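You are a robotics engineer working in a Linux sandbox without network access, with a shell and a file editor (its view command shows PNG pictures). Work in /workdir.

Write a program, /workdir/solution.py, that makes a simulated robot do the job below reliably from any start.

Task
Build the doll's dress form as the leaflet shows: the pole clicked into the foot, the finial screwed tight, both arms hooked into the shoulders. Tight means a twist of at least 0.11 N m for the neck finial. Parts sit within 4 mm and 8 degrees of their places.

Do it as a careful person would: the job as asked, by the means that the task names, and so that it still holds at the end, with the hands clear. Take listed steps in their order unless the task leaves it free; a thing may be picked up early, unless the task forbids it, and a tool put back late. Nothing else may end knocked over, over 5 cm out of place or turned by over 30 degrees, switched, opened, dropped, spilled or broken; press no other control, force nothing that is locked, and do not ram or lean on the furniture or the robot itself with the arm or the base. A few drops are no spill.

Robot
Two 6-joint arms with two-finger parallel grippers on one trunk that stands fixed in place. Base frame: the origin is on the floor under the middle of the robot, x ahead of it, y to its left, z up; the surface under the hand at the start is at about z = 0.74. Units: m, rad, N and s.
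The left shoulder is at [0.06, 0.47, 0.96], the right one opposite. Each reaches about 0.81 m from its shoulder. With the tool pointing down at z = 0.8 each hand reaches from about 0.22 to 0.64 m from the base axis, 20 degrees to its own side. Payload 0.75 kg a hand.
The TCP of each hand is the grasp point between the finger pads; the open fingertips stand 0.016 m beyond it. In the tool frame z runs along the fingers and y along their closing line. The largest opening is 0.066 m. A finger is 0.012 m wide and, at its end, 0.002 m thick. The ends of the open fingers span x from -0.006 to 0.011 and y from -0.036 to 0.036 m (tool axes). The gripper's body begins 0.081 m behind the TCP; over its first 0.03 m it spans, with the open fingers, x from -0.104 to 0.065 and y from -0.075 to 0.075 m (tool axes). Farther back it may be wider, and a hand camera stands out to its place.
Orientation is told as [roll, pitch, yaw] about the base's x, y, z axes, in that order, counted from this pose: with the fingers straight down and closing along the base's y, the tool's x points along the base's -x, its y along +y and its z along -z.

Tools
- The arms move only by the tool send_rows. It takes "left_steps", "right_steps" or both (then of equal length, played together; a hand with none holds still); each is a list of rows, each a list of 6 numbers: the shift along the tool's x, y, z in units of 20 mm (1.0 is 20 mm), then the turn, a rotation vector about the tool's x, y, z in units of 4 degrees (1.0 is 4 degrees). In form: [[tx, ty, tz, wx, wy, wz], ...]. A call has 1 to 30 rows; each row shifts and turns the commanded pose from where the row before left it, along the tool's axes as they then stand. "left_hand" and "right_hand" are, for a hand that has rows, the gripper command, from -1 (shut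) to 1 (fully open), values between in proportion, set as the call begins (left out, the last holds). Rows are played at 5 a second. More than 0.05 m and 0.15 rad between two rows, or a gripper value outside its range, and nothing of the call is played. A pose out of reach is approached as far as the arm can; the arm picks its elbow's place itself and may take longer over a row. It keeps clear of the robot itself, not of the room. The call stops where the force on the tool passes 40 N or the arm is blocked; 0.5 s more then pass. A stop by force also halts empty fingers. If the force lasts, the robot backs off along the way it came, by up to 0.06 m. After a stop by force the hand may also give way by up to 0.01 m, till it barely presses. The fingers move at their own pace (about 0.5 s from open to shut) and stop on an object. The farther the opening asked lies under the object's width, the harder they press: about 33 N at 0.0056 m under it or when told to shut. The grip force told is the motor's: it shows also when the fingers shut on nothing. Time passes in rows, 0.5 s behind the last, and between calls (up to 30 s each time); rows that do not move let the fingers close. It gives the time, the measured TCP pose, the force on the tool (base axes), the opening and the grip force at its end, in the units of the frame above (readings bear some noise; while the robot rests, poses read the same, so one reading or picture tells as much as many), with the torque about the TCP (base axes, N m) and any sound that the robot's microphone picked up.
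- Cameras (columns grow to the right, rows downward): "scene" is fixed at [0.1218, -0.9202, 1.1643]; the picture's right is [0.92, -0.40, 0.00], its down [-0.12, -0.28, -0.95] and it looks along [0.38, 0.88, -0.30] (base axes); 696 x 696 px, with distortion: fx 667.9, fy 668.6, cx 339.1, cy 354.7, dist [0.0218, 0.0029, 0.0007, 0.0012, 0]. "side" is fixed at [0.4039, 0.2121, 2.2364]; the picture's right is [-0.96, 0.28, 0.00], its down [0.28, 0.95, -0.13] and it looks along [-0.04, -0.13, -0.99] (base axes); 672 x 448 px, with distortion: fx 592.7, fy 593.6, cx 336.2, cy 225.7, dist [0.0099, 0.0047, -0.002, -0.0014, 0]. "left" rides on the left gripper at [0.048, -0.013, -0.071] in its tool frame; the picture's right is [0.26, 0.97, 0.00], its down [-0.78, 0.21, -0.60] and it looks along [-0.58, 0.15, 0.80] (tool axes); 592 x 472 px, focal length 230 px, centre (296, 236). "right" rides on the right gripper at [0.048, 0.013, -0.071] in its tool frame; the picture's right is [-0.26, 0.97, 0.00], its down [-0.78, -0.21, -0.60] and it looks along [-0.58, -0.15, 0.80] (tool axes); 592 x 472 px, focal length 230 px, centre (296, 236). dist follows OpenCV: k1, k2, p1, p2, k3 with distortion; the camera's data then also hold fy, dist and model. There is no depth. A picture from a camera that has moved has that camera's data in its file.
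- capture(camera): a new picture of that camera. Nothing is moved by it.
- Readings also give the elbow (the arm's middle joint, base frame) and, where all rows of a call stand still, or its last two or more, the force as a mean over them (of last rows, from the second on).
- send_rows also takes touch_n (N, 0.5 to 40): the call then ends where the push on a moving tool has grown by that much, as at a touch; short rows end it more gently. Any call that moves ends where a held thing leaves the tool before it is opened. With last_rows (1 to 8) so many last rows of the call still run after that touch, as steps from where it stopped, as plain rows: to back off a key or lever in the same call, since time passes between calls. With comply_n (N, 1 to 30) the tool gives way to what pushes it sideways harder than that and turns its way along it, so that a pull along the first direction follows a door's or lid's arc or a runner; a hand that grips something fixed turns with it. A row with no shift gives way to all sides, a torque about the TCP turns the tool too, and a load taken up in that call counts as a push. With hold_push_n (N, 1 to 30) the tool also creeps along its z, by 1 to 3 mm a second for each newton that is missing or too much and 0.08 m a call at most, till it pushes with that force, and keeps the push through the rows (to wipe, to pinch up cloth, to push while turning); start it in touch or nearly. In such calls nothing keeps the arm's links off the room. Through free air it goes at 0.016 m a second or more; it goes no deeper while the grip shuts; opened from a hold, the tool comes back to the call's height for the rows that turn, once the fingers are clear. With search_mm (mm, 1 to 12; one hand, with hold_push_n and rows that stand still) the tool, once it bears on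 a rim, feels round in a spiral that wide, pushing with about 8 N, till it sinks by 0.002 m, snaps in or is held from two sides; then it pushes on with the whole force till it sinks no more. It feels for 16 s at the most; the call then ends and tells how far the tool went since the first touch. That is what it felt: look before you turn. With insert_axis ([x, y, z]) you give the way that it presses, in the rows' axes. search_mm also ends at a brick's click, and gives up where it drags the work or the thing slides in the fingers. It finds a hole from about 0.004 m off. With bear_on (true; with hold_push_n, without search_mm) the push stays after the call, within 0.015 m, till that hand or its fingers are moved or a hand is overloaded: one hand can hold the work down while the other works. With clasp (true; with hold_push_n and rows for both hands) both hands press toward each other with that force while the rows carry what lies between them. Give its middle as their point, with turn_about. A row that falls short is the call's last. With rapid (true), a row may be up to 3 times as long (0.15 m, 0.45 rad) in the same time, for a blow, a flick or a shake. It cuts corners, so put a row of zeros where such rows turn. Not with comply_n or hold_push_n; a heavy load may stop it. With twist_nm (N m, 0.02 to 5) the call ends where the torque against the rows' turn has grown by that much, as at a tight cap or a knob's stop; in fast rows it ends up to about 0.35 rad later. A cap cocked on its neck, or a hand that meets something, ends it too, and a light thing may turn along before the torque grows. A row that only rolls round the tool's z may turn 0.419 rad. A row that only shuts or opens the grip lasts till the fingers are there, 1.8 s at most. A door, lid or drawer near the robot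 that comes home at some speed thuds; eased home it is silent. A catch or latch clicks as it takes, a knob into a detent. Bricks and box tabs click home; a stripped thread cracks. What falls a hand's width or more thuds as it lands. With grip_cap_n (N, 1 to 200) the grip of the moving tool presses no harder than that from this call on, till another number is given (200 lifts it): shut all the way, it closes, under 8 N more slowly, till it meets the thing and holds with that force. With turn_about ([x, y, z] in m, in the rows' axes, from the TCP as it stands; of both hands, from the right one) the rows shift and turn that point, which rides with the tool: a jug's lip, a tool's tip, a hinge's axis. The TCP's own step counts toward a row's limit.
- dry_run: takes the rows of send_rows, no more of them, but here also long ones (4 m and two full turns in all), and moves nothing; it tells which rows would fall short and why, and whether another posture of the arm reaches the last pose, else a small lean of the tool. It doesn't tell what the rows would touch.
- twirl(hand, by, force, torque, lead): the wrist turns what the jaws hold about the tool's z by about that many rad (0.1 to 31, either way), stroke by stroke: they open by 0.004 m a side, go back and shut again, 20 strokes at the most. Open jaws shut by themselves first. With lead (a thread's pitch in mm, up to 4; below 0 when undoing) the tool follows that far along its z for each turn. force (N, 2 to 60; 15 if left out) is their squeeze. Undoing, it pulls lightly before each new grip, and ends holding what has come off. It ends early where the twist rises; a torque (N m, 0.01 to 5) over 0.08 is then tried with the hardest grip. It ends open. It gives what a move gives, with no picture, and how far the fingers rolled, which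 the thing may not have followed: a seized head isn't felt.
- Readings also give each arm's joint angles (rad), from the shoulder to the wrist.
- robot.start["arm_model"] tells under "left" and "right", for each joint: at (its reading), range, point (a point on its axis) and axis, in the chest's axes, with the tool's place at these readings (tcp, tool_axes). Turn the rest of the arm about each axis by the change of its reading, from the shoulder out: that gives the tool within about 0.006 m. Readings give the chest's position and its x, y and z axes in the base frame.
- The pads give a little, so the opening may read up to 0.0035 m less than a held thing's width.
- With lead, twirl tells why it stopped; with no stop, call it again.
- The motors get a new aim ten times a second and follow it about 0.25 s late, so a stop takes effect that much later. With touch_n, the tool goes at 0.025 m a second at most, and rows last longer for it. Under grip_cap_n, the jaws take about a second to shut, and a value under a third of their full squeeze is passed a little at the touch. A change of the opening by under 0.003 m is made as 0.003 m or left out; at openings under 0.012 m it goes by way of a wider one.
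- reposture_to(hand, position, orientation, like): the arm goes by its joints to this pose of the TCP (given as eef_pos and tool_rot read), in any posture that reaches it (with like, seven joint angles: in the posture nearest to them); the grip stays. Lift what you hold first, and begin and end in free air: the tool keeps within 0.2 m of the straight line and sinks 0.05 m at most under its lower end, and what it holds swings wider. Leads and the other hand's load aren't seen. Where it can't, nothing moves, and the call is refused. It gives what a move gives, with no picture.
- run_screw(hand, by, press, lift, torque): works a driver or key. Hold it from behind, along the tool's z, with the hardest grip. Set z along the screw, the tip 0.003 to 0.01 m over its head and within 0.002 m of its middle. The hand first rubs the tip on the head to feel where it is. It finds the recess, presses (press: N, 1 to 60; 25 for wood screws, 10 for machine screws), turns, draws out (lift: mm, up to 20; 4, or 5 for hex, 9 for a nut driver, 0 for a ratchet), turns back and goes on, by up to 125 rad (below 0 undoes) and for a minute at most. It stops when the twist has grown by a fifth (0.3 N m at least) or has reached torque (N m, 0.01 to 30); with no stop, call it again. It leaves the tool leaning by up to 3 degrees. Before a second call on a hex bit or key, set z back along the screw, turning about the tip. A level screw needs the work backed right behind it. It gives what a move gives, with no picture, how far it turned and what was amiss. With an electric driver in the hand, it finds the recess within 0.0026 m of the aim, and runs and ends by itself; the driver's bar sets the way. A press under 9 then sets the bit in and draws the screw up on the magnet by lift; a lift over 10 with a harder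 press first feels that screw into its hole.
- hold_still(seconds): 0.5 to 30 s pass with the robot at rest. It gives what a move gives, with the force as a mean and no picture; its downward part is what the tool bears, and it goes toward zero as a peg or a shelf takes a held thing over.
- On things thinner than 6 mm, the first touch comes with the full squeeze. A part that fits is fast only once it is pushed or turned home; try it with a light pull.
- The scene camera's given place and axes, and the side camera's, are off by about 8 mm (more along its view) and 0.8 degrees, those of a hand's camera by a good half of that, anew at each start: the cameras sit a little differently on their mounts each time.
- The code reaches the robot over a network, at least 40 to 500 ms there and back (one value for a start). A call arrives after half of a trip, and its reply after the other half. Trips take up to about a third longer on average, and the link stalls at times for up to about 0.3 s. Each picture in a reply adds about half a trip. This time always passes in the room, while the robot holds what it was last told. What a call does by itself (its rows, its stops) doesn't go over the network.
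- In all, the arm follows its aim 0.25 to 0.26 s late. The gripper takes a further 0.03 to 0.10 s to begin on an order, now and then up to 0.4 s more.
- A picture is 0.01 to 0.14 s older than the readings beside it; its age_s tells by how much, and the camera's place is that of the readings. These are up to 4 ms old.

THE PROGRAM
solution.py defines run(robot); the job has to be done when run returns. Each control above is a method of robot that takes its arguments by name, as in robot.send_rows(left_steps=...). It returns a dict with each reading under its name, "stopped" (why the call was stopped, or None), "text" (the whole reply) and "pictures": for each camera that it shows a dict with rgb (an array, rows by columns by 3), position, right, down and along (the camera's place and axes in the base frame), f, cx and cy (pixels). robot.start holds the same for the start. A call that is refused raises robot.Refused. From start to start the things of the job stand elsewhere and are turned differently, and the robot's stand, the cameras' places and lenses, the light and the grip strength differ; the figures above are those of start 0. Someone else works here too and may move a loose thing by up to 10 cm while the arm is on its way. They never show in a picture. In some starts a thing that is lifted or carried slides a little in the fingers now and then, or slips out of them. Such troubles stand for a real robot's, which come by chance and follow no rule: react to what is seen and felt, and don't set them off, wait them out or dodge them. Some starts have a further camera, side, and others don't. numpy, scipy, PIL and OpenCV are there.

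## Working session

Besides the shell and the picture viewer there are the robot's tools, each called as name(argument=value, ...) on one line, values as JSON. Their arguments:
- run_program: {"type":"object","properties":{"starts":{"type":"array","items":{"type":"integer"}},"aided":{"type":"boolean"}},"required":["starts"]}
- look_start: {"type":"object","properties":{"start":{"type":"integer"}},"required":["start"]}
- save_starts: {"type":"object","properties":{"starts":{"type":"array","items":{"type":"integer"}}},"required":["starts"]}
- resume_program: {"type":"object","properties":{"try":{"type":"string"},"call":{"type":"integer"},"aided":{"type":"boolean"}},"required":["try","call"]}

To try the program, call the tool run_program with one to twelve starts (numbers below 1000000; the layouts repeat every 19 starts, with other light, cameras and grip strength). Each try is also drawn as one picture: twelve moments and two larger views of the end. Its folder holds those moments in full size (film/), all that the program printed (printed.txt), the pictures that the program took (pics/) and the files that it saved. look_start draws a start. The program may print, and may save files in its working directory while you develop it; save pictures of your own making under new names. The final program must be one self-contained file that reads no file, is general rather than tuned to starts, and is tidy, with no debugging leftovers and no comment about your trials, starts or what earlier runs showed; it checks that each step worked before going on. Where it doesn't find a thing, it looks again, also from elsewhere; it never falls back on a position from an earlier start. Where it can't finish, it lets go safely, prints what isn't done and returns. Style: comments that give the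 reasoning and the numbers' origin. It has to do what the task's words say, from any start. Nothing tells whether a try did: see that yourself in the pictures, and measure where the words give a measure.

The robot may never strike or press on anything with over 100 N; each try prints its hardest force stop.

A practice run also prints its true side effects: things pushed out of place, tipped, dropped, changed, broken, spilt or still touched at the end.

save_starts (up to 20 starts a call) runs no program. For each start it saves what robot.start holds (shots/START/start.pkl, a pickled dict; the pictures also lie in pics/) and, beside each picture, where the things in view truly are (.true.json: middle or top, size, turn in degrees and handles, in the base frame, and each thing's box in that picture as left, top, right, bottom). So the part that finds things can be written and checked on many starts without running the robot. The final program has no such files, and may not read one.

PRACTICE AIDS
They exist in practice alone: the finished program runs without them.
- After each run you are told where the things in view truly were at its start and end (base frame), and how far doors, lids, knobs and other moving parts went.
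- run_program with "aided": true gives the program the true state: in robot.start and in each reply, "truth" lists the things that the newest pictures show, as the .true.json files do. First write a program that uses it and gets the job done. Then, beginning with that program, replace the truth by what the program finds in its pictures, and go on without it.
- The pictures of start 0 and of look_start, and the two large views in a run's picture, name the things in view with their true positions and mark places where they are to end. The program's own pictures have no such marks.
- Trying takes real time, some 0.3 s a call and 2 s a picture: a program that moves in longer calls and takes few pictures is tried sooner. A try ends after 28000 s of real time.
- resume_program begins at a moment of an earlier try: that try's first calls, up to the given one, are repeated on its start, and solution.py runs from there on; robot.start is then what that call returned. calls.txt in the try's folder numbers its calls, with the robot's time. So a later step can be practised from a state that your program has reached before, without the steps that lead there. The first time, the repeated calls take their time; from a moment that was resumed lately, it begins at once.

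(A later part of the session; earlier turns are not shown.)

```bash
cd /workdir/dev && cat src/f_wchart.py src/g_move.py src/h_room.py src/i_search.py
```

```text
# ---------------------------------------------------------------------------
# Finding things

TRAY, RIM = TABLE + 0.005, TABLE + 0.012       # the trays' floors and rims
STILL = 1e-6                                   # the spread of what a fit is to leave alone
CELL, CELLS = 0.004, (170, 325, 13)            # the space over the bench is charted in cubes
SPACE = (0.1, -0.64, TABLE + 0.008) + CELL * np.moveaxis(np.indices(CELLS), 0, -1)


def tally(views, points):
    votes = sum(view.votes(points.reshape(-1, 3)) for view in views)
    return dict(zip(COLOURS, votes.T.reshape(-1, *points.shape[:-1])))


def patches(mask, least):
    """The mask's patches that are at least so many cells wide, each filled out to its convex outline."""
    mask = cv2.morphologyEx(mask.astype(np.uint8), cv2.MORPH_OPEN, np.ones((least, least)))
    outlines = cv2.findContours(mask, cv2.RETR_EXTERNAL, cv2.CHAIN_APPROX_SIMPLE)[0]
    return cv2.fillPoly(0 * mask, [cv2.convexHull(outline) for outline in outlines], 1) > 0


def shrunk(mask, cells):
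    return cv2.erode(mask.astype(np.uint8), np.ones((2 * cells + 1,) * 2)) > 0


class Furnishing:
    """What stays put: the `area` where parts may lie, the `floor` there, and `points` on rims and leaflet."""

    def __init__(self, views):
        ground = SPACE[:, :, 0]
        votes = tally(views, ground)
        total = sum(votes.values()) + 0.3
        mat = patches(votes["mat"] > 0.6 * total, 5)
        if mat.mean() < 0.1:
            raise Stuck("the cutting mat is not to be seen")
        mat = cv2.fillConvexPoly(mat.astype(np.uint8), cv2.convexHull(cv2.findNonZero(mat.astype(np.uint8))), 1) > 0
        paper = patches(mat & (votes["white"] > 0.35 * total), 6)
        trays = patches(mat & ~paper & (votes["mat"] < 0.5 * total), 40)
        self.area = shrunk(mat, 3) & shrunk(~paper, 4)
        self.floor = np.where(trays, TRAY, TABLE)
        points = [ground[trays & ~shrunk(trays, 1)] * (1, 1, 0) + RIM * Z]
        for y in np.nonzero(paper.any(0))[0][::3]:       # the leaflet is 0.265 m high and leans back by 20 degrees
            points.append(ground[paper[:, y].argmax(), y] + np.outer(np.arange(0, 0.27, 0.012), Z + 0.36 * X))
        self.points = np.concatenate(points)

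    def bears(self, point):
        return self.area[tuple(np.clip(np.rint((point[:2] - SPACE[0, 0, 0, :2]) / CELL).astype(int), 0, np.array(CELLS[:2]) - 1))]


def resting(part, up):
    """The part's pose on a floor at z = 0 with this side up and its middle over the origin."""
    axis = np.cross(up, Z)
    T = pose(R=rot(np.arccos(up[2]) * (unit(axis) if norm(axis) else X)))
    return moved(T, -apply(T, part.middle) * (1, 1, 0) - apply(T, part.shape.points)[:, 2].min() * Z)


def likely_poses(part, up, filled, furnishing):
    """The few poses in which the part best fills the cells of its colour and leaves none around it."""
    cells = np.argwhere(furnishing.area & (filled[:, :, :5].max(2) > 0.25))
    low, high = part.shape.points.min(0), part.shape.points.max(0)
    probes = np.random.default_rng(0).uniform(low - 9 * MM, high + 9 * MM, (6000, 3))
    depth = distance(part.shape.solids, probes)
    inside, around = probes[depth < -1 * MM][:150], probes[(depth > 3 * MM) & (depth < 9 * MM)][:200]
    span = 360 if abs(up[2]) < 0.9 else 180 if part.period == 180 else 1
    strides, found = np.array([CELLS[1] * CELLS[2], CELLS[2], 1]), []
    for yaw in np.arange(0, span, min(15, 0.8 / norm(high - low))):      # steps that move its ends by 7 mm at most
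        T, score = pose(R=rot(yaw * DEG * Z)) @ resting(part, up), 0
        for sign, probes in ((1, inside), (-1, around)):
            steps = np.rint((apply(T, probes) + (TRAY - SPACE[0, 0, 0, 2]) * Z) / CELL).astype(int)
            steps = steps[(steps[:, 2] >= 0) & (steps[:, 2] < CELLS[2])]
            score = score + sign * filled.take((cells @ strides[:2])[:, None] + steps @ strides, mode="clip").mean(1)
        found += [(score[k], yaw, cells[k], T) for k in np.argsort(-score)[:150]]
    found.sort(key=lambda f: -f[0])
    best = []
    for score, yaw, cell, T in found:
        if len(best) == 7 or score < max(0.05, 0.4 * found[0][0]):
            break
        # Which way round a long thing lies is left to its edges to tell.
        if all(norm(cell - near) * CELL > 0.025 or span == 360 and abs(wrap(yaw - other, 360)) > 90
               for other, near, _ in best):
            best.append((yaw, cell, T))
    return [moved(T, np.r_[SPACE[x, y, 0, :2], furnishing.floor[x, y]]) for _, (x, y), T in best]


def fit_resting(part, T, views, shift, turn, solids, rough=False):
    """Fit a part that lies on the bench; a `rough` pose may be off in height and lean as well."""
    up, lying = np.abs(T[2, :3]) > 0.7, abs(T[2, 2]) < 0.9
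    lean = np.array([2.5, 2.5, 5] if lying else [0.3] * 3) * DEG * (1 if rough else 0.4)
    spread = np.r_[np.where(up, (3 if rough else 1) * MM, shift * np.r_[1, 1, 1 + rough]), np.where(up, turn, lean)]
    T, support = fit(part.shape, T, views, spread, part.middle, solids=solids)
    if part.period == 90 and T[2, 2] > 0.9:
        T, support = fit(part.shape, squared(part, T, views), views, spread / 3, part.middle, solids=solids)
    return T, support


def find(parts, views, furnishing, solids):
    """Give each part the pose that the views bear out best, or None. `solids` are the things known already."""
    votes = tally(views, SPACE)
    # A cell is empty if a view sees mat or tray through it, and else of the colour that the views see there.
    doubt = 3 * (votes["mat"] + votes["tray"]) + 0.5
    free = np.repeat(furnishing.area[..., None], CELLS[2], 2)

    def take(taken):
        free[free] = np.concatenate([distance(taken, chunk) for chunk in np.array_split(SPACE[free], 100)]) > 3 * MM

    free &= sum(votes[part.colour] for part in parts) > 0.1 * doubt
    if len(solids):
        take(solids)
    for part in sorted(parts, key=lambda part: -part.width):
        filled = free * votes[part.colour] / (votes[part.colour] + doubt)
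        fits = [fit_resting(part, T, views, 3 * MM, 5 * DEG, solids, rough=True)
                for up in part.ups for T in likely_poses(part, up, filled, furnishing)]
        part.pose, support = max(fits, key=lambda f: f[1], default=(None, 0))
        if support < 0.5:
            part.pose = None
        else:
            take(carried(part.pose, part.shape.solids))
            solids = np.r_[solids, carried(part.pose, part.shape.solids)]


# ---------------------------------------------------------------------------
# Moving the hands

OPEN = 0.066


def line(arm, start, goal, pace):
    """Joint angles along a straight way, or None if it leaves the arm's reach."""
    step = offset(start, goal)
    n = int(max(norm(step[:3]) / pace, norm(step[3:]) / (4 * pace))) + 1
    path = [arm.ik(moved(start, k * step[:3], k * step[3:])) for k in np.arange(1, n + 1) / n]
    return None if any(q is None for q in path) else path


def arc(arm, start, goal, pace):
    """Joint angles straight from one posture to another, easing off and in."""
    a, b = arm.ik(start), arm.ik(goal)
    n = int(1.3 * max(norm(goal[:3, 3] - start[:3, 3]) / pace, np.abs(b - a).max() / (4 * pace))) + 1
    t = np.arange(1, n + 1) / n
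    return list(a + np.outer(t - np.sin(2 * np.pi * t) / (4 * np.pi), b - a))


def backed(T, distance):
    return moved(T, -distance * T[:3, 2])


class Body:
    """Both arms, moved in terms of where their tools truly are."""

    def __init__(self, robot):
        self.robot = robot
        self.left, self.right = self.arms = [Arm(name, robot.start) for name in ("left", "right")]
        self.calibration = Calibration(self.arms)
        self.reply, self.sounds = robot.start, ""

    def other(self, arm):
        return self.left if arm is self.right else self.right

    def hear(self, reply):
        self.reply = reply
        self.sounds += str(reply.get("heard", ""))
        for arm in self.arms:
            arm.read(reply)

    def picture(self, arm):
        return self.robot.capture(camera=arm.name)["pictures"][arm.name]

    def look(self, arm):
        """A new view, placed by the arm's own readings: their error then cancels for what that arm does."""
        return View(self.picture(arm), arm.tool @ arm.mount, arm, self.arms)

    def send(self, arm, commands, gap=None, **options):
        """Lead the commanded pose through `commands`. False if the robot stopped on the way."""
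        rows, poses, T = [], [], arm.command
        for goal in commands:
            step = offset(T, goal)
            row = np.r_[step[:3] @ T[:3, :3] / 0.02, step[3:] @ T[:3, :3] / (4 * DEG)].round(6)
            n = int(max(norm(row[:3]) / 2.4, norm(row[3:]) / (2.1 if row[:5].any() else 5.9))) + 1   # a row's limits
            for _ in range(n):
                rows.append((row / n).tolist())
                T = moved(T, step[:3] / n, step[3:] / n)
                poses.append(T)
        if gap is not None:
            options[arm.name + "_hand"] = float(np.clip(2 * gap / OPEN - 1, -1, 1))
        for i in range(0, len(rows), 30):
            self.hear(self.robot.send_rows(**{arm.name + "_steps": rows[i:i + 30]}, **options))
            arm.command, stopped = poses[:i + 30][-1], self.reply["stopped"]
            if stopped:
                self.regain(arm)
            for hand in self.arms:
                if hand.held and hand.gap < 0.3 * hand.held.width:
                    raise Lost("the %s slipped out of the fingers" % hand.release().name)
            if stopped:
                return False
        return True

    def regain(self, arm):
        """Rows count from the commanded pose, which a stop leaves unknown; name it anew."""
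        T = arm.fk(arm.q + arm.droop)
        M = T[:3, :3] @ DOWN
        angles = [np.arctan2(M[2, 1], M[2, 2]), -np.arcsin(M[2, 0]), np.arctan2(M[1, 0], M[0, 0])]
        try:
            self.hear(self.robot.reposture_to(hand=arm.name, position=T[:3, 3].tolist(),
                                              orientation=[float(a) for a in angles],
                                              like=np.insert(arm.q, 2, 0).tolist()))
        except self.robot.Refused:
            T = arm.fk(arm.q)
        arm.command = T

    def follow(self, arm, path, free=True, **options):
        """Take the joints along `path`, each one's command leading by its friction."""
        commands, way, mark = [], np.zeros(6), arm.q + arm.bias
        for q in path:
            going = np.abs(q - mark) > 1e-3
            way, mark = np.where(going, np.sign(q - mark), way), np.where(going, q, mark)
            commands.append(arm.fk(q - arm.bias + arm.droop + way * arm.friction))
        # Shoulder and elbow would creep on under their lead, so it is taken off once they are there.
        rest = arm.fk(path[-1] - arm.bias + arm.droop + way * arm.friction * (1, 0.3, 0.3, 1, 1, 1))
        done = self.send(arm, commands + [commands[-1]] * 2 + [rest], **options)
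        if free and not done:
            raise Stuck("the %s hand was stopped on its way" % arm.name)
        if free:
            short = np.clip(path[-1] - arm.bias - arm.q, -0.012, 0.012) * np.abs(way)
            arm.droop += 0.5 * short
            arm.friction = np.clip(arm.friction + 0.15 * way * short, 0.3 * arm.FRICTION, 2.5 * arm.FRICTION)
        return done

    def glide(self, arm, goal, pace=0.02, **options):
        path = line(arm, arm.tool, goal, pace)
        if path is None:
            raise Stuck("a pose is out of reach")
        return self.follow(arm, path, **options)

    def trim(self, arm, goal, point=np.zeros(3), across=0.8 * MM, up=2.5 * MM, turn=1 * DEG, tries=5):
        """Bring a point of the tool to its place at `goal` within these tolerances."""
        for left in range(tries, -1, -1):
            miss = offset(arm.tool @ pose(point), goal @ pose(point))
            if norm(miss[:2]) < across and abs(miss[2]) < up and norm(miss[3:]) < turn:
                return True
            if left:
                # The shoulder sticks most and does little but lift, so it stays out while the height will do.
                used = [0, 2, 3, 4, 5] if abs(miss[2]) < up else list(range(6))
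                weight = 1 / np.r_[across, across, 2 * up, [turn] * 3]
                q = arm.q + arm.bias
                q[used] += np.linalg.lstsq(arm.jacobian(q, point)[:, used] * weight[:, None], miss * weight)[0]
                self.follow(arm, [q])
        return False

    def grip(self, arm, gap, force=200):
        self.send(arm, [arm.command] * (2 if force == 200 else 5), gap, grip_cap_n=force)

    def roll(self, arm, angle, step=0.4, **options):
        """Turn the last joint alone, which keeps the tool's axis exactly where it is."""
        turns = np.linspace(0, angle, 2 + int(abs(angle) / step))[1:]
        return self.send(arm, [arm.command @ pose(R=rot(a * Z)) for a in turns], **options)


# ---------------------------------------------------------------------------
# The bench: what lies where, and ways through it

FOREARM = 0.045           # half the thickness of forearm and wrist


class Bench(Body):
    def __init__(self, robot):
        super().__init__(robot)
        self.parts = kit()
        self.foot, self.pole, *self.blocks, self.finial = self.parts[:-2]
        self.waist, self.shoulder, self.doll_arms = self.blocks[3], self.blocks[6], self.parts[-2:]
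        self.built = {self.foot: np.eye(4)}              # the form so far, in the foot's frame
        self.furnishing = None

    def home(self, arm):
        return hand_pose((0.33, -0.3 * arm.side, 0.98), 25 * DEG * arm.side, 15 * DEG)

    def place_of(self, part):
        if part in self.built:
            return None if self.foot.pose is None else self.foot.pose @ self.built[part]
        return next((arm.tool @ part.pose for arm in self.arms if arm.held is part), part.pose)

    def things(self, but=()):
        return [(part, T) for part in self.parts if part not in but and (T := self.place_of(part)) is not None]

    def solids(self, but=()):
        return np.concatenate([NO_SOLIDS] + [carried(T, part.shape.solids) for part, T in self.things(but)])

    def obstacles(self, but=()):
        """Points on all that the hands must keep off."""
        fixed = self.furnishing.points if self.furnishing else np.zeros((0, 3))
        return np.concatenate([apply(T, part.shape.points) for part, T in self.things(but)] + [fixed])

    def arm_points(self, arm, T):
        elbow, wrist = arm.frames(arm.ik(T))[1][2:4]
        forearm = np.linspace(elbow, wrist, 10)[:, None] + FOREARM * np.r_[np.eye(3), -np.eye(3)]
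        return np.r_[apply(T, hand_shape(round(arm.gap / MM)).points), forearm.reshape(-1, 3)]

    def clearance(self, arm, poses, points, gap, load=None, tips=True, floor=True):
        """The least room that an arm, with a `load` (shape, pose in the tool), has at these poses.

        The fingers are known and placed best, so their room counts threefold.
        """
        shape = hand_shape(round(gap / MM), tips)
        if load:
            shape = Shape(parts=[(shape, np.eye(4)), load])
        room = 0.1
        for T in poses:
            own, near = apply(T, shape.points), apply(inv(T), points)
            near = near[((near > shape.points.min(0) - room) & (near < shape.points.max(0) + room)).all(1)]
            elbow, wrist = arm.frames(arm.ik(T))[1][2:4]
            share = np.clip((points - elbow) @ (wrist - elbow) / arm.lengths[1] ** 2, 0, 1)
            room = min(room, own[:, 2].min() - TRAY * floor,
                       np.maximum(own[:, 0] - 0.18, own[:, 2] - 0.84).min(),         # the robot's own stand
                       np.linalg.norm(points - elbow - np.outer(share, wrist - elbow), axis=1).min() - FOREARM,
                       distance(shape.solids[6:], near).min(initial=room),
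                       3 * distance(shape.solids[:6], near).min(initial=room))
        return room

    def travel(self, arm, goal, gap=None, may_ask=True):
        """Go to a pose through free air, by way of poses above and behind its ends if need be.

        With `may_ask`, the other hand is sent out of the way where it hinders.
        """
        if arm.ik(goal) is None:
            raise Stuck("a pose is out of reach")
        other, start = self.other(arm), arm.tool
        load = arm.held and (arm.held.shape, arm.held.pose)
        if may_ask and self.clearance(arm, [goal], self.arm_points(other, other.tool), OPEN, load, floor=False) < 0.02:
            self.park(other)
        points = np.r_[self.obstacles([arm.held]), self.arm_points(other, other.tool)]

        def room(poses):
            return self.clearance(arm, poses, points, max(arm.gap, gap or 0), load)

        def ways_out(T):
            return [[]] + [[via] for via in (moved(T, 0.06 * Z), backed(T, 0.07), backed(moved(T, 0.07 * Z), 0.08),
                                             moved(T, 0.08 * level(arm.outward(T[:3, 3]) + np.pi)))
                           if arm.ease(via) > 0 and room([via]) > 0.015]

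        need, best = min(0.02, 0.8 * room([start]), 0.8 * room([goal])), (-np.inf, None)
        routes = [[start] + a + middle + b + [goal] for middle in ([], [self.home(arm)])
                  for a in ways_out(start) for b in ways_out(goal)]
        for route in sorted(routes, key=len):
            legs = list(zip(route, route[1:]))
            least = room([arm.fk(q) for leg in legs for q in arc(arm, *leg, 0.025)])
            best = max(best, (least, legs), key=lambda b: b[0])
            if least >= need:
                break
        if best[0] < 0.5 * need and may_ask:
            self.park(other)
            return self.travel(arm, goal, gap, False)
        if best[0] < min(need, 0.003):
            raise Stuck("no free way for the %s hand" % arm.name)
        return self.follow(arm, [q for leg in best[1] for q in arc(arm, *leg, 0.04)], gap=gap)

    def park(self, arm):
        if apart(arm.tool, self.home(arm)) > 0.02:
            self.travel(arm, self.home(arm), may_ask=False)

    def aimed(self, arm, target, azimuth, elevation, reach):
        """The pose from which the camera sees `target` clear above the fingertips."""
        T = hand_pose((0, 0, 0), azimuth, 75 * DEG - elevation)
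        sight = level(azimuth) * np.cos(elevation) - Z * np.sin(elevation)
        return moved(T, target - reach * sight - (T @ arm.mount)[:3, 3])

    def watch(self, arm, target, elevation, azimuth=None, reach=0.16, busy=()):
        """Bring this hand's camera to bear on a point, out of the way of the other hand at the poses `busy`."""
        other = self.other(arm)
        points = np.concatenate([self.obstacles()] + [self.arm_points(other, T) for T in [other.tool, *busy]])
        azimuth = arm.outward(target) if azimuth is None else azimuth
        options = sorted(itertools.product((0, -20, 20, -40, 40, -60, 60), (0, 15, -15, 30), (0, 2, 4, 7, 11)),
                         key=lambda o: abs(o[0]) / 10 + abs(o[1]) / 5 + o[2])
        for turn, rise, further in options:
            T = self.aimed(arm, target, azimuth + turn * DEG, elevation + rise * DEG, reach + further * 0.01)
            if arm.ease(T) > 0.1 and self.clearance(arm, [T], points, OPEN) > 0.025:
                if apart(arm.tool, T) > 0.015 or arm.gap < 0.06:
                    self.travel(arm, T, OPEN, may_ask=False)
                return
        raise Stuck("no place to look from")


# ---------------------------------------------------------------------------
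# Keeping track of the parts

# Poses (x, y, z, azimuth, tilt) from which the left hand, and mirrored the right, sees its half of the bench.
# They also bend the wrist in different ways, which the calibration needs.
SURVEY = [(.44, .22, .98, 10, 0), (.42, .38, .95, 20, -20), (.3, .45, .92, 10, 25), (.24, .3, .99, 0, -5),
          (.33, .16, .9, -70, 20), (.4, .16, .9, -40, -15)]


class Watcher(Bench):
    def survey(self):
        """Look the whole bench over with both hands, and find all that is not built in yet."""
        shots = []
        if not self.furnishing:
            shots = [(arm, self.robot.start["pictures"][arm.name], self.reply) for arm in self.arms]
            for arm, picture, _ in shots:
                self.calibration.locate(arm, picture)
        for arm in self.arms:
            for x, y, z, azimuth, tilt in SURVEY:
                T = hand_pose((x, -y * arm.side, z), -azimuth * DEG * arm.side, tilt * DEG)
                if self.clearance(arm, [T], self.obstacles(), OPEN) > 0.03:
                    self.travel(arm, T, OPEN)
                    shots.append((arm, self.picture(arm), self.reply))
                    self.calibration.locate(arm, shots[-1][1])
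            self.park(arm)
        now, views = self.reply, []
        for arm, picture, then in shots:                 # once more, now that the calibration has settled
            self.hear(then)
            views.append(View(picture, self.calibration.locate(arm, picture), arm, self.arms))
        self.hear(now)
        if min(map(self.calibration.count, self.arms)) < 5:
            raise Stuck("the mat's ruling is not to be seen")
        self.furnishing = self.furnishing or Furnishing(views)
        self.spot([part for part in self.parts if part not in self.built or self.pole not in self.built], views)

    def spot(self, parts, views):
        find(parts, views, self.furnishing, self.solids(parts))

    def search(self, part):
        """Find a loose part again: around its last place, and failing that all over the bench."""
        if part.pose is not None:
            place, views = apply(part.pose, part.middle) * (1, 1, 0) + TRAY * Z, []
            arm = min(self.arms, key=lambda arm: norm(place - arm.shoulder))
            self.park(self.other(arm))
            for turn, elevation in ((-35, 60), (0, 80), (35, 60)):
                with contextlib.suppress(Stuck):
                    self.watch(arm, place, elevation * DEG, arm.outward(place) + turn * DEG, 0.26)
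                    views.append(self.look(arm))
            part.pose = None
            if len(views) > 1:
                self.spot([part], views)
        if part.pose is None:
            self.survey()
        if part.pose is None:
            raise Stuck("the %s is nowhere to be seen" % part.name)

    def refit(self, part, views):
        """Better the pose of a part that lies on the bench."""
        T, support = fit_resting(part, part.pose, views, 3 * MM, 4 * DEG, self.solids([part]))
        if support < 0.5:
            raise Lost("the %s has moved" % part.name)
        part.pose = T

    def refit_form(self, views, shift=1.5 * MM, turn=STILL, turns=(0,), datum=None):
        """Better the pose of the form, by all of it or by one part, trying it turned by each of `turns`."""
        parts = [datum] if datum else list(self.built)
        shape = Shape(parts=[(part.shape, self.built[part]) for part in parts])
        fits = [fit(shape, moved(self.foot.pose, turn=a * Z), views, [shift, shift, 1 * MM, STILL, STILL, turn],
                    solids=self.solids(parts)) for a in turns]
        T, support = max(fits, key=lambda f: f[1])
        if support < 0.35:
            raise Lost("the form has moved")
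        self.foot.pose = T

    def seated(self, part, seat, views):
        """Whether the views show the part at this place of the form, within the task's 4 mm and 8 degrees."""
        T = self.foot.pose @ seat
        seen, support = fit(part.shape, T, views, [1.5 * MM] * 3 + [1.5 * DEG] * 2 + [3 * DEG], part.middle,
                            solids=self.solids([part]))
        miss = offset(T @ pose(part.middle), seen @ pose(part.middle))
        return support > 0.4 and norm(miss[:3]) < 4 * MM and norm(miss[3:]) < 8 * DEG
```

```bash
cd /workdir/dev && cat src/j_hand.py src/k_job.py
```

```text
# ---------------------------------------------------------------------------
# Taking parts up and letting them go

PAD = 9 * MM              # the pads bear this far beyond the TCP
HOVER = 0.06 * Z


def grasps(part):
    """Poses of the tool, in the part's frame, in which it can take the part as that lies."""
    floor = apply(part.pose, part.shape.points)[:, 2].min()
    body = hand_shape(round(part.width / MM)).solids[6:]
    for azimuth, tilt in itertools.product(part.sides, range(0, 91, 5)):
        T = backed(hand_pose(part.grip_point, azimuth * DEG, tilt * DEG), PAD) @ pose(R=rot(part.flip * Z))
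        lowest = apply(part.pose @ T, FINGER[-1])[:, 2].min()
        T = moved(T, max(0, floor + 1.5 * MM - lowest) * part.pose[2, :3])       # the tips stay above the floor
        if (part.pose @ T)[2, 2] < -0.2 and distance(body, apply(inv(T), part.shape.points)).min() > 0.015:
            yield T


class Handler(Watcher):
    def opening(self, part):
        return min(OPEN, part.width + 0.02)

    def plan(self, part, ways):
        """The best hand, grasp and way for a part. A way is a merit and the part's poses as it enters and sits."""
        options, best = [], (0, None)
        for arm, grasp in itertools.product(self.arms, list(grasps(part))):
            T = part.pose @ grasp
            ease = min(arm.ease(T), arm.ease(moved(T, HOVER)), 0.5)
            if ease > 0:
                for way in ways:
                    merit, (entry, end) = way[:2]
                    least = min(ease, arm.ease(entry @ grasp), arm.ease(end @ grasp))
                    if least > 0:
                        swing = np.abs(arm.ik(T) - arm.ik(entry @ grasp)).max()
                        options.append((merit * least / (1 + swing ** 2 / 10), arm, grasp, way))
        points = self.obstacles([part])
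        for worth, arm, grasp, way in sorted(options, key=lambda o: -o[0]):
            if worth <= best[0]:
                break
            taking = [moved(part.pose @ grasp, k * HOVER) for k in (0, 0.5)]
            entry, end = way[1]
            giving = [moved(entry @ grasp, k * (end - entry)[:3, 3]) for k in (0, 0.3, 0.6, 1)]
            tips = distance(hand_shape(round(self.opening(part) / MM)).solids[:6], apply(inv(taking[0]), points)).min()
            worth *= min(1, tips / 0.005, self.clearance(arm, taking, points, self.opening(part), tips=False) / 0.014,
                         self.clearance(arm, giving, points, part.width + 6 * MM, tips=False) / 0.014)
            if worth > best[0]:
                best = worth, (arm, grasp, way)
        if best[1] is None:
            raise Stuck("no hand can bring the %s to its place" % part.name)
        return best[1]

    def pick(self, part, arm, grasp):
        self.travel(arm, moved(part.pose @ grasp, HOVER), self.opening(part))
        self.refit(part, [self.look(arm)])               # someone may have moved it meanwhile
        goal = part.pose @ grasp
        self.glide(arm, moved(goal, HOVER * 0.7))
        self.glide(arm, moved(goal, 3 * MM * Z), 0.012)
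        self.trim(arm, goal, across=1 * MM, up=1 * MM)
        self.grip(arm, 0)
        if abs(arm.gap + 2 * MM - part.width) > 4 * MM:  # the pads give by about 2 mm
            raise Lost("the %s was missed" % part.name)
        arm.held, part.rest, part.pose = part, part.pose, inv(arm.tool) @ part.pose
        self.glide(arm, moved(goal, HOVER), 0.015)

    def let_go(self, arm, gap=None):
        part = arm.release()
        self.grip(arm, gap or self.opening(part))

    def refit_held(self, arm, views, slack):
        """Better the pose of a held part. It can slide along the pads and swing about their closing line."""
        part = arm.held
        closing = np.abs(part.pose[1, :3]) ** 2
        spread = slack * np.r_[2 - closing, 1.5 + 2 * closing] * np.repeat([MM, DEG], 3)
        return fit(part.shape, part.pose, views, spread, part.grip_point, arm, self.solids([part]))

    def compare(self, arm, datum=None):
        """See a held part and the form from both hands, and better where each is against the other."""
        own, far, part = self.look(arm), self.look(self.other(arm)), arm.held
        part.pose, support = max((self.refit_held(arm, [own], slack) for slack in (1, 2, 4)), key=lambda f: f[1])
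        if support < 0.4:
            raise Lost("the %s has shifted in the fingers" % part.name)
        # The arms' readings disagree by a millimetre or two, so the far view is set right by the part itself.
        place = arm.tool @ part.pose
        seen, _ = fit(part.shape, place, [far], [1.5 * MM] * 3 + [STILL] * 3, solids=self.solids([part]))
        far.camera = moved(far.camera, (place - seen)[:3, 3])
        part.pose, _ = self.refit_held(arm, [own, far], 0.7)
        self.refit_form([own, far], turn=2 * DEG if datum else STILL, datum=datum)


# ---------------------------------------------------------------------------
# The job. Heights are over the foot's underside.

POLE_SEAT = 0.009                          # the pole's end, once it has clicked
COLLAR = 0.032                             # the collar's top, on which the blocks stack
TIP = POLE_SEAT + 0.2575                   # the top of the pole's stud
BALL = 0.0223 * Z                          # the middle of the finial's ball, over its base
WORK_SPOT = np.array([0.34, 0.07])         # both hands reach the form's top here, the left one from above
STROKE, PITCH = 5.4, 1 * MM                # the last joint's travel less a margin; the stud's thread
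SLOT, STRAP = 0.0261, 0.112                # a slot from the pole; the hook's underside in a doll arm's frame
ASIDE = [(0, 0), (0, 0), (0, 2), (0, -2), (2, 0), (-2, 0), (0, 0)]      # after two misses the aim is varied


class Job(Handler):
    def __init__(self, robot):
        super().__init__(robot)
        self.fast = set()                                # the pole once it has clicked, the finial once it is tight
        self.doubted = None                              # the part of a step that did not end well

    def place(self, seat, height=0.0):
        """A place in the form, raised by `height`, in the base frame."""
        return moved(self.foot.pose @ seat, height * Z)

    def bring(self, arm, height):
        """The tool's pose that holds its part so high over that part's seat."""
        return self.place(arm.held.seat, height) @ inv(arm.held.pose)

    def fetch(self, part, seats, entry, sight, drops=(0,)):
        """Take a part and bring it to `entry` above one of its `seats`, with the other hand looking on.

        `sight` tells for that hand the point, elevation, azimuth and distance of its look.
        The part is let go `drops` above its seat, the lower the better. Gives the hand and that drop.
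        """
        ways = [(1 / (1 + 60 * drop), [self.place(seat, entry), self.place(seat, drop)], seat, drop)
                for seat in seats for drop in drops]
        arm, grasp, (_, way, part.seat, drop) = self.plan(part, ways)
        helper, busy = self.other(arm), [P @ grasp for P in way]
        self.pick(part, arm, grasp)
        self.travel(arm, self.bring(arm, entry))
        self.watch(helper, *sight(helper), busy=busy)
        return arm, drop

    def enter(self, arm, rim, depth, play, datum=None):
        """Lower a held part over or into what it meets at `rim` above its seat, till it is `depth` past that.

        `play` is how well it has to be aimed, and `datum` the part of the form that counts, if not all of it.
        """
        part = arm.held
        for aside in ASIDE:
            self.glide(arm, self.bring(arm, rim + 0.007), 0.008)
            self.compare(arm, datum)
            shift = play * self.place(part.seat)[:3, :2] @ aside
            self.trim(arm, moved(self.bring(arm, rim + 0.004), shift), apply(part.pose, part.end), play, tries=7)
            for past in sorted({4 * MM, depth}):         # a miss shows after 4 mm, before it presses hard
                self.glide(arm, moved(self.bring(arm, rim - past - 0.005), shift), 0.005, free=False)
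                if datum:                                # a hook's lever would hide a miss from the readings
                    self.compare(arm, datum)
                if apply(inv(self.place(part.seat)) @ arm.tool @ part.pose, part.end)[2] - part.end[2] > rim - past:
                    break
            else:
                return
            self.glide(arm, moved(arm.tool, 0.008 * Z), 0.006, free=False)
        raise Stuck("the %s does not go in" % part.name)

    def leave(self, arm, gap=None):
        """Let a part go, draw back and see that it sits."""
        part = arm.held
        self.let_go(arm, gap)
        self.glide(arm, backed(arm.tool, 0.06), 0.015)
        if not self.seated(part, part.seat, [self.look(hand) for hand in self.arms]):
            raise Lost("the %s is not in its place" % part.name)
        self.built[part] = part.seat

    def stand_pole(self, pole):
        rim = self.foot.height - POLE_SEAT
        arm, _ = self.fetch(pole, [moved(turn, POLE_SEAT * Z) for turn in pole.turns], rim + 0.03,
                                  lambda helper: (apply(self.foot.pose, 0.04 * Z), 30 * DEG, None, 0.16))
        self.enter(arm, rim, 0.008, 0.7 * MM)
        self.glide(arm, self.bring(arm, 0), 0.004, free=False)
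        self.let_go(arm)
        self.built[pole] = pose(POLE_SEAT * Z)

    def click_pole(self, pole):
        """Press the pole home with a grip just over its collar, where a push cannot cock it."""
        holds = [(arm, backed(self.foot.pose @ turn @ hand_pose(0.044 * Z, 0, 60 * DEG), PAD))
                 for arm in self.arms for turn in pole.turns]
        arm, hold = max(holds, key=lambda h: min(h[0].ease(h[1]), 0.4) - apart(h[0].tool, h[1]))
        if apart(arm.tool, hold) > 0.15:
            self.travel(arm, backed(hold, 0.04), self.opening(pole))
        self.glide(arm, hold)
        self.trim(arm, hold, across=1 * MM)
        self.grip(arm, 0)
        if not 0.5 * pole.width < arm.gap < 1.2 * pole.width:
            raise Lost("the pole was missed")
        # The shoulder is the soft joint: each 0.02 rad that its command leads by adds some 8 N, straight down.
        q = arm.ik(arm.command)
        for lead in np.arange(0.02, 0.15, 0.02):
            if "snap" in self.sounds or arm.force[2] > 30:
                break
            self.send(arm, [arm.fk(q + lead * np.eye(6)[1])] * 2)
        self.send(arm, [arm.fk(q)] * 3)
        if "snap" not in self.sounds:
            raise Stuck("the pole did not click")
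        self.fast.add(pole)
        self.draw_near(arm)

    def draw_near(self, arm):
        """Slide the foot, by its pole, as close to the work spot as the things around it allow."""
        here, radius = self.foot.pose[:2, 3], self.foot.shape.points[:, 0].max()
        points = self.obstacles([self.foot, self.pole])[:, :2]

        def room(spot):
            return np.linalg.norm(np.linspace(here, spot, 8)[:, None] - points, axis=2).min() - radius

        spots = here + 0.005 * np.array(list(itertools.product(range(-44, 5), range(-20, 21))))
        spot = next(spot for spot in sorted(spots, key=lambda spot: norm(spot - WORK_SPOT))
                    if self.furnishing.bears(spot - (radius, 0)) and room(spot) >= min(0.014, room(here))
                    or norm(spot - here) < MM)
        start = arm.tool
        goal = moved(start, np.r_[spot - here, 0])
        self.park(self.other(arm))
        self.glide(arm, goal, 0.008, free=False)
        lag = (goal - arm.tool)[:3, 3] * (1, 1, 0)       # the foot's friction holds the soft arm back
        self.glide(arm, moved(goal, 0.8 * lag), 0.008, free=False)
        self.glide(arm, moved(start, (arm.tool - start)[:3, 3] * (1, 1, 0)), free=False)
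        step = offset(start, arm.tool)
        self.foot.pose = moved(self.foot.pose, step[:3] * (1, 1, 0), step[5] * Z)
        self.grip(arm, 0.04)
        self.glide(arm, backed(arm.tool, 0.06))
        self.refit_form([self.look(arm)], 3 * MM)

    def top_sight(self, helper):
        return apply(self.foot.pose, (TIP + 0.01) * Z), 15 * DEG, helper.side * 35 * DEG, 0.15

    def seat_of(self, part):
        below = self.blocks[:self.parts.index(part) - 2]
        return pose((COLLAR + sum(block.height for block in below)) * Z)

    def thread(self, block):
        rim = TIP - self.seat_of(block)[2, 3]
        arm, drop = self.fetch(block, [self.seat_of(block) @ turn for turn in block.turns], rim + 0.025,
                                     self.top_sight, (0, 0.01, 0.02))
        # The stud is 13.5 mm long and the chamfer under it 4 mm; below these the square pole is in the hole.
        self.enter(arm, rim, 0.02, 0.8 * MM)
        self.glide(arm, self.bring(arm, drop), 0.01, free=False)
        self.leave(arm)

    def cap(self, finial):
        """Set the finial on the stud, where it rests 6 mm above the neck."""
        start = moved(self.seat_of(finial), 0.006 * Z)
        rim = TIP - start[2, 3]
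        arm, _ = self.fetch(finial, [start @ turn for turn in finial.turns[::2]], rim + 0.025, self.top_sight)
        self.enter(arm, rim, 0.004, 0.6 * MM)
        self.leave(arm)

    def over_ball(self, height=0.0):
        """The left hand's pose round the finial's ball, with the whole stroke of its last joint ahead."""
        ball = apply(self.place_of(self.finial), BALL)
        q = self.left.ik(hand_pose(ball + (PAD + height) * Z, 0, 0))
        if q is None:
            raise Stuck("the finial is out of reach")
        return self.left.fk(np.r_[q[:5], STROKE / 2 + self.left.bias[5]])

    def reach_ball(self):
        self.travel(self.left, self.over_ball(0.028), 0.034, may_ask=False)
        self.refit_form([self.look(self.left)])
        self.glide(self.left, self.over_ball(), 0.008)

    def stroke(self, angle, step, **options):
        """Turn the finial clockwise. Pads at 24 N slip at about 0.22 N m, twice what is asked, sparing the thread."""
        self.trim(self.left, self.over_ball(), PAD * Z, across=0.8 * MM, up=1.5 * MM, turn=2 * DEG, tries=3)
        self.grip(self.left, 0, 24)
        if abs(self.left.gap - 0.02) > 4 * MM:
            raise Lost("the finial was missed")
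        return self.roll(self.left, angle, step, **options)

    def twist(self):
        """The torque that the left hand bears about the vertical."""
        self.hear(self.robot.hold_still(seconds=0.5))
        return self.reply["left_torque"][2]

    def tighten(self, finial):
        """Screw the finial down with the left hand, while the right keeps the form from turning along."""
        left, right = self.arms
        hold = max((backed(self.place_of(self.waist) @ turn @ hand_pose(0.014 * Z, 0, 80 * DEG), PAD)
                    for turn in self.waist.turns), key=right.ease)
        self.travel(right, backed(hold, 0.06), OPEN)
        self.glide(right, hold)
        self.trim(right, hold)
        self.grip(right, 0)
        self.reach_ball()
        home = self.seat_of(finial)[2, 3]
        for _ in range(14):                              # 7 mm of thread take eight strokes
            free = self.stroke(STROKE, 0.4, twist_nm=0.14)
            self.built[finial] = pose(max(home, self.built[finial][2, 3] - PITCH * STROKE / (2 * np.pi)) * Z)
            tight = False
            if not free:
                self.roll(left, 0.3, 0.05)
                tight = self.twist() > 0.17              # 0.11 N m, the joint's own friction of 0.035 and a margin
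            self.grip(left, 0.034)
            if tight:
                break
            self.roll(left, left.ik(left.command)[5] - STROKE / 2)
        else:
            raise Stuck("the finial does not get tight")
        self.glide(left, moved(left.tool, 0.028 * Z))
        self.grip(right, OPEN)
        self.glide(right, backed(right.tool, 0.06))
        self.refit_form([self.look(right)], turn=4 * DEG)
        if not self.seated(finial, self.seat_of(finial), [self.look(left), self.look(right)]):
            raise Stuck("the finial is not down on the neck")
        self.built[finial] = self.seat_of(finial)
        self.fast.add(finial)

    def turn_form(self, seat):
        """Turn the form till this doll arm's seat faces away from the robot, where the right hand serves it.

        It is turned by the finial, the way that tightens it.
        """
        for _ in range(4):
            angle = (heading(-self.place(seat)[:3, 0]) + 20 * DEG) % (2 * np.pi) - 20 * DEG
            if angle < 12 * DEG:
                return
            self.park(self.right)
            self.reach_ball()
            self.stroke(min(angle, STROKE), 0.12)
            self.grip(self.left, 0.034)
            self.foot.pose = moved(self.foot.pose, turn=-min(angle, STROKE) * Z)
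            self.glide(self.left, moved(self.left.tool, 0.028 * Z))
            self.watch(self.left, apply(self.foot.pose, 0.235 * Z), 45 * DEG, -85 * DEG, 0.14)
            self.refit_form([self.look(self.left)], 4 * MM, 5 * DEG, np.arange(-10, 50, 10) * DEG)
        raise Stuck("the form does not turn")

    def hook(self, part):
        shoulder = self.built[self.shoulder]
        seats = [shoulder @ turn @ pose((-SLOT - part.end[0], 0, self.shoulder.height - STRAP)) for turn in self.shoulder.turns]
        seats = [S for S in seats if all(apart(S, self.built[other]) > 0.03 for other in self.doll_arms if other in self.built)]
        seat = min(seats, key=lambda S: (heading(-self.place(S)[:3, 0]) + 20 * DEG) % (2 * np.pi))
        self.turn_form(seat)
        rim = STRAP - part.end[2]
        arm, _ = self.fetch(part, [seat], rim + 0.015,
                                  lambda helper: (apply(self.place(seat, rim), part.end), 45 * DEG, -85 * DEG, 0.12))
        self.enter(arm, rim, 0.004, 0.4 * MM, self.shoulder)
        self.glide(arm, self.bring(arm, 0.001), 0.004, free=False)
        self.leave(arm, part.width + 6 * MM)

    def steps_left(self):
        """What is still to do, in the leaflet's order."""
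        steps = ([(self.stand_pole, self.pole, self.built), (self.click_pole, self.pole, self.fast)]
                 + [(self.thread, block, self.built) for block in self.blocks]
                 + [(self.cap, self.finial, self.built), (self.tighten, self.finial, self.fast)]
                 + [(self.hook, part, self.built) for part in self.doll_arms])
        return [(step, part) for step, part, done in steps if part not in done]

    def free_hands(self):
        """Put back what is held, open the fingers and draw both hands away."""
        for arm in sorted(self.arms, key=lambda arm: -arm.tool[2, 3]):
            with contextlib.suppress(Stuck):
                if arm.held:
                    goal = arm.held.rest @ inv(arm.held.pose)
                    self.travel(arm, moved(goal, HOVER))
                    self.glide(arm, goal, 0.01, free=False)
                    self.let_go(arm)
                self.grip(arm, min(OPEN, arm.gap + 0.02))
                if self.clearance(arm, [arm.tool], self.obstacles(), arm.gap) < 0.03:
                    self.glide(arm, backed(arm.tool, 0.05), 0.015)
        for arm in self.arms:
            with contextlib.suppress(Stuck):
                self.park(arm)

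    def take_stock(self):
        """See where the form stands, and which of its loose parts truly sit in it."""
        if self.pole not in self.built:
            return self.search(self.foot)
        views = []
        for arm in self.arms:                            # from further off than anyone would move the form
            self.watch(arm, apply(self.foot.pose, 0.13 * Z), 25 * DEG, reach=0.28)
            views.append(self.look(arm))
        top = max(self.built, key=self.parts.index)
        doubtful = [part for part in (top, *self.doll_arms) if part in self.built and part not in self.fast]
        for part in doubtful:
            part.seat = self.built.pop(part)
        try:
            self.refit_form(views, 4 * MM, 4 * DEG, np.array([0, -12, 12]) * DEG)
        except Lost:
            self.find_form(views)
        for part in doubtful + [part for _, part in self.steps_left()[len(doubtful):][:1]]:
            if part.seat is not None and part not in self.built and self.seated(part, part.seat, views):
                self.built[part] = part.seat

    def find_form(self, views):
        before = self.foot.pose
        self.spot([self.foot], views)
        self.foot.pose, found = before, self.foot.pose
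        if found is None:
            raise Stuck("the form is nowhere to be seen")
        self.foot.pose = pose(found[:3, 3], before[:3, :3])
        self.refit_form(views, 3 * MM, 5 * DEG, np.array([0, -12, 12, -24, 24, -36, 36]) * DEG)

    def build(self):
        self.survey()
        for _ in range(10):
            try:
                if self.foot.pose is None:
                    self.search(self.foot)
                while self.steps_left():
                    step, part = self.steps_left()[0]
                    if part not in self.built and (part.pose is None or part is self.doubted):
                        self.search(part)
                    self.doubted = part
                    step(part)
                    self.doubted = None
                self.free_hands()
                self.take_stock()
                if not self.steps_left():
                    return
            except Stuck as trouble:
                print("Trouble: %s." % trouble)
                self.free_hands()
                self.take_stock()


def run(robot):
    job = Job(robot)
    try:
        job.build()
    except (Stuck, robot.Refused) as trouble:
        print("Giving up: %s." % trouble)
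    job.free_hands()
    for step, part in job.steps_left():
        print("Not done: %s (%s)." % (step.__name__.replace("_", " "), part.name))
```

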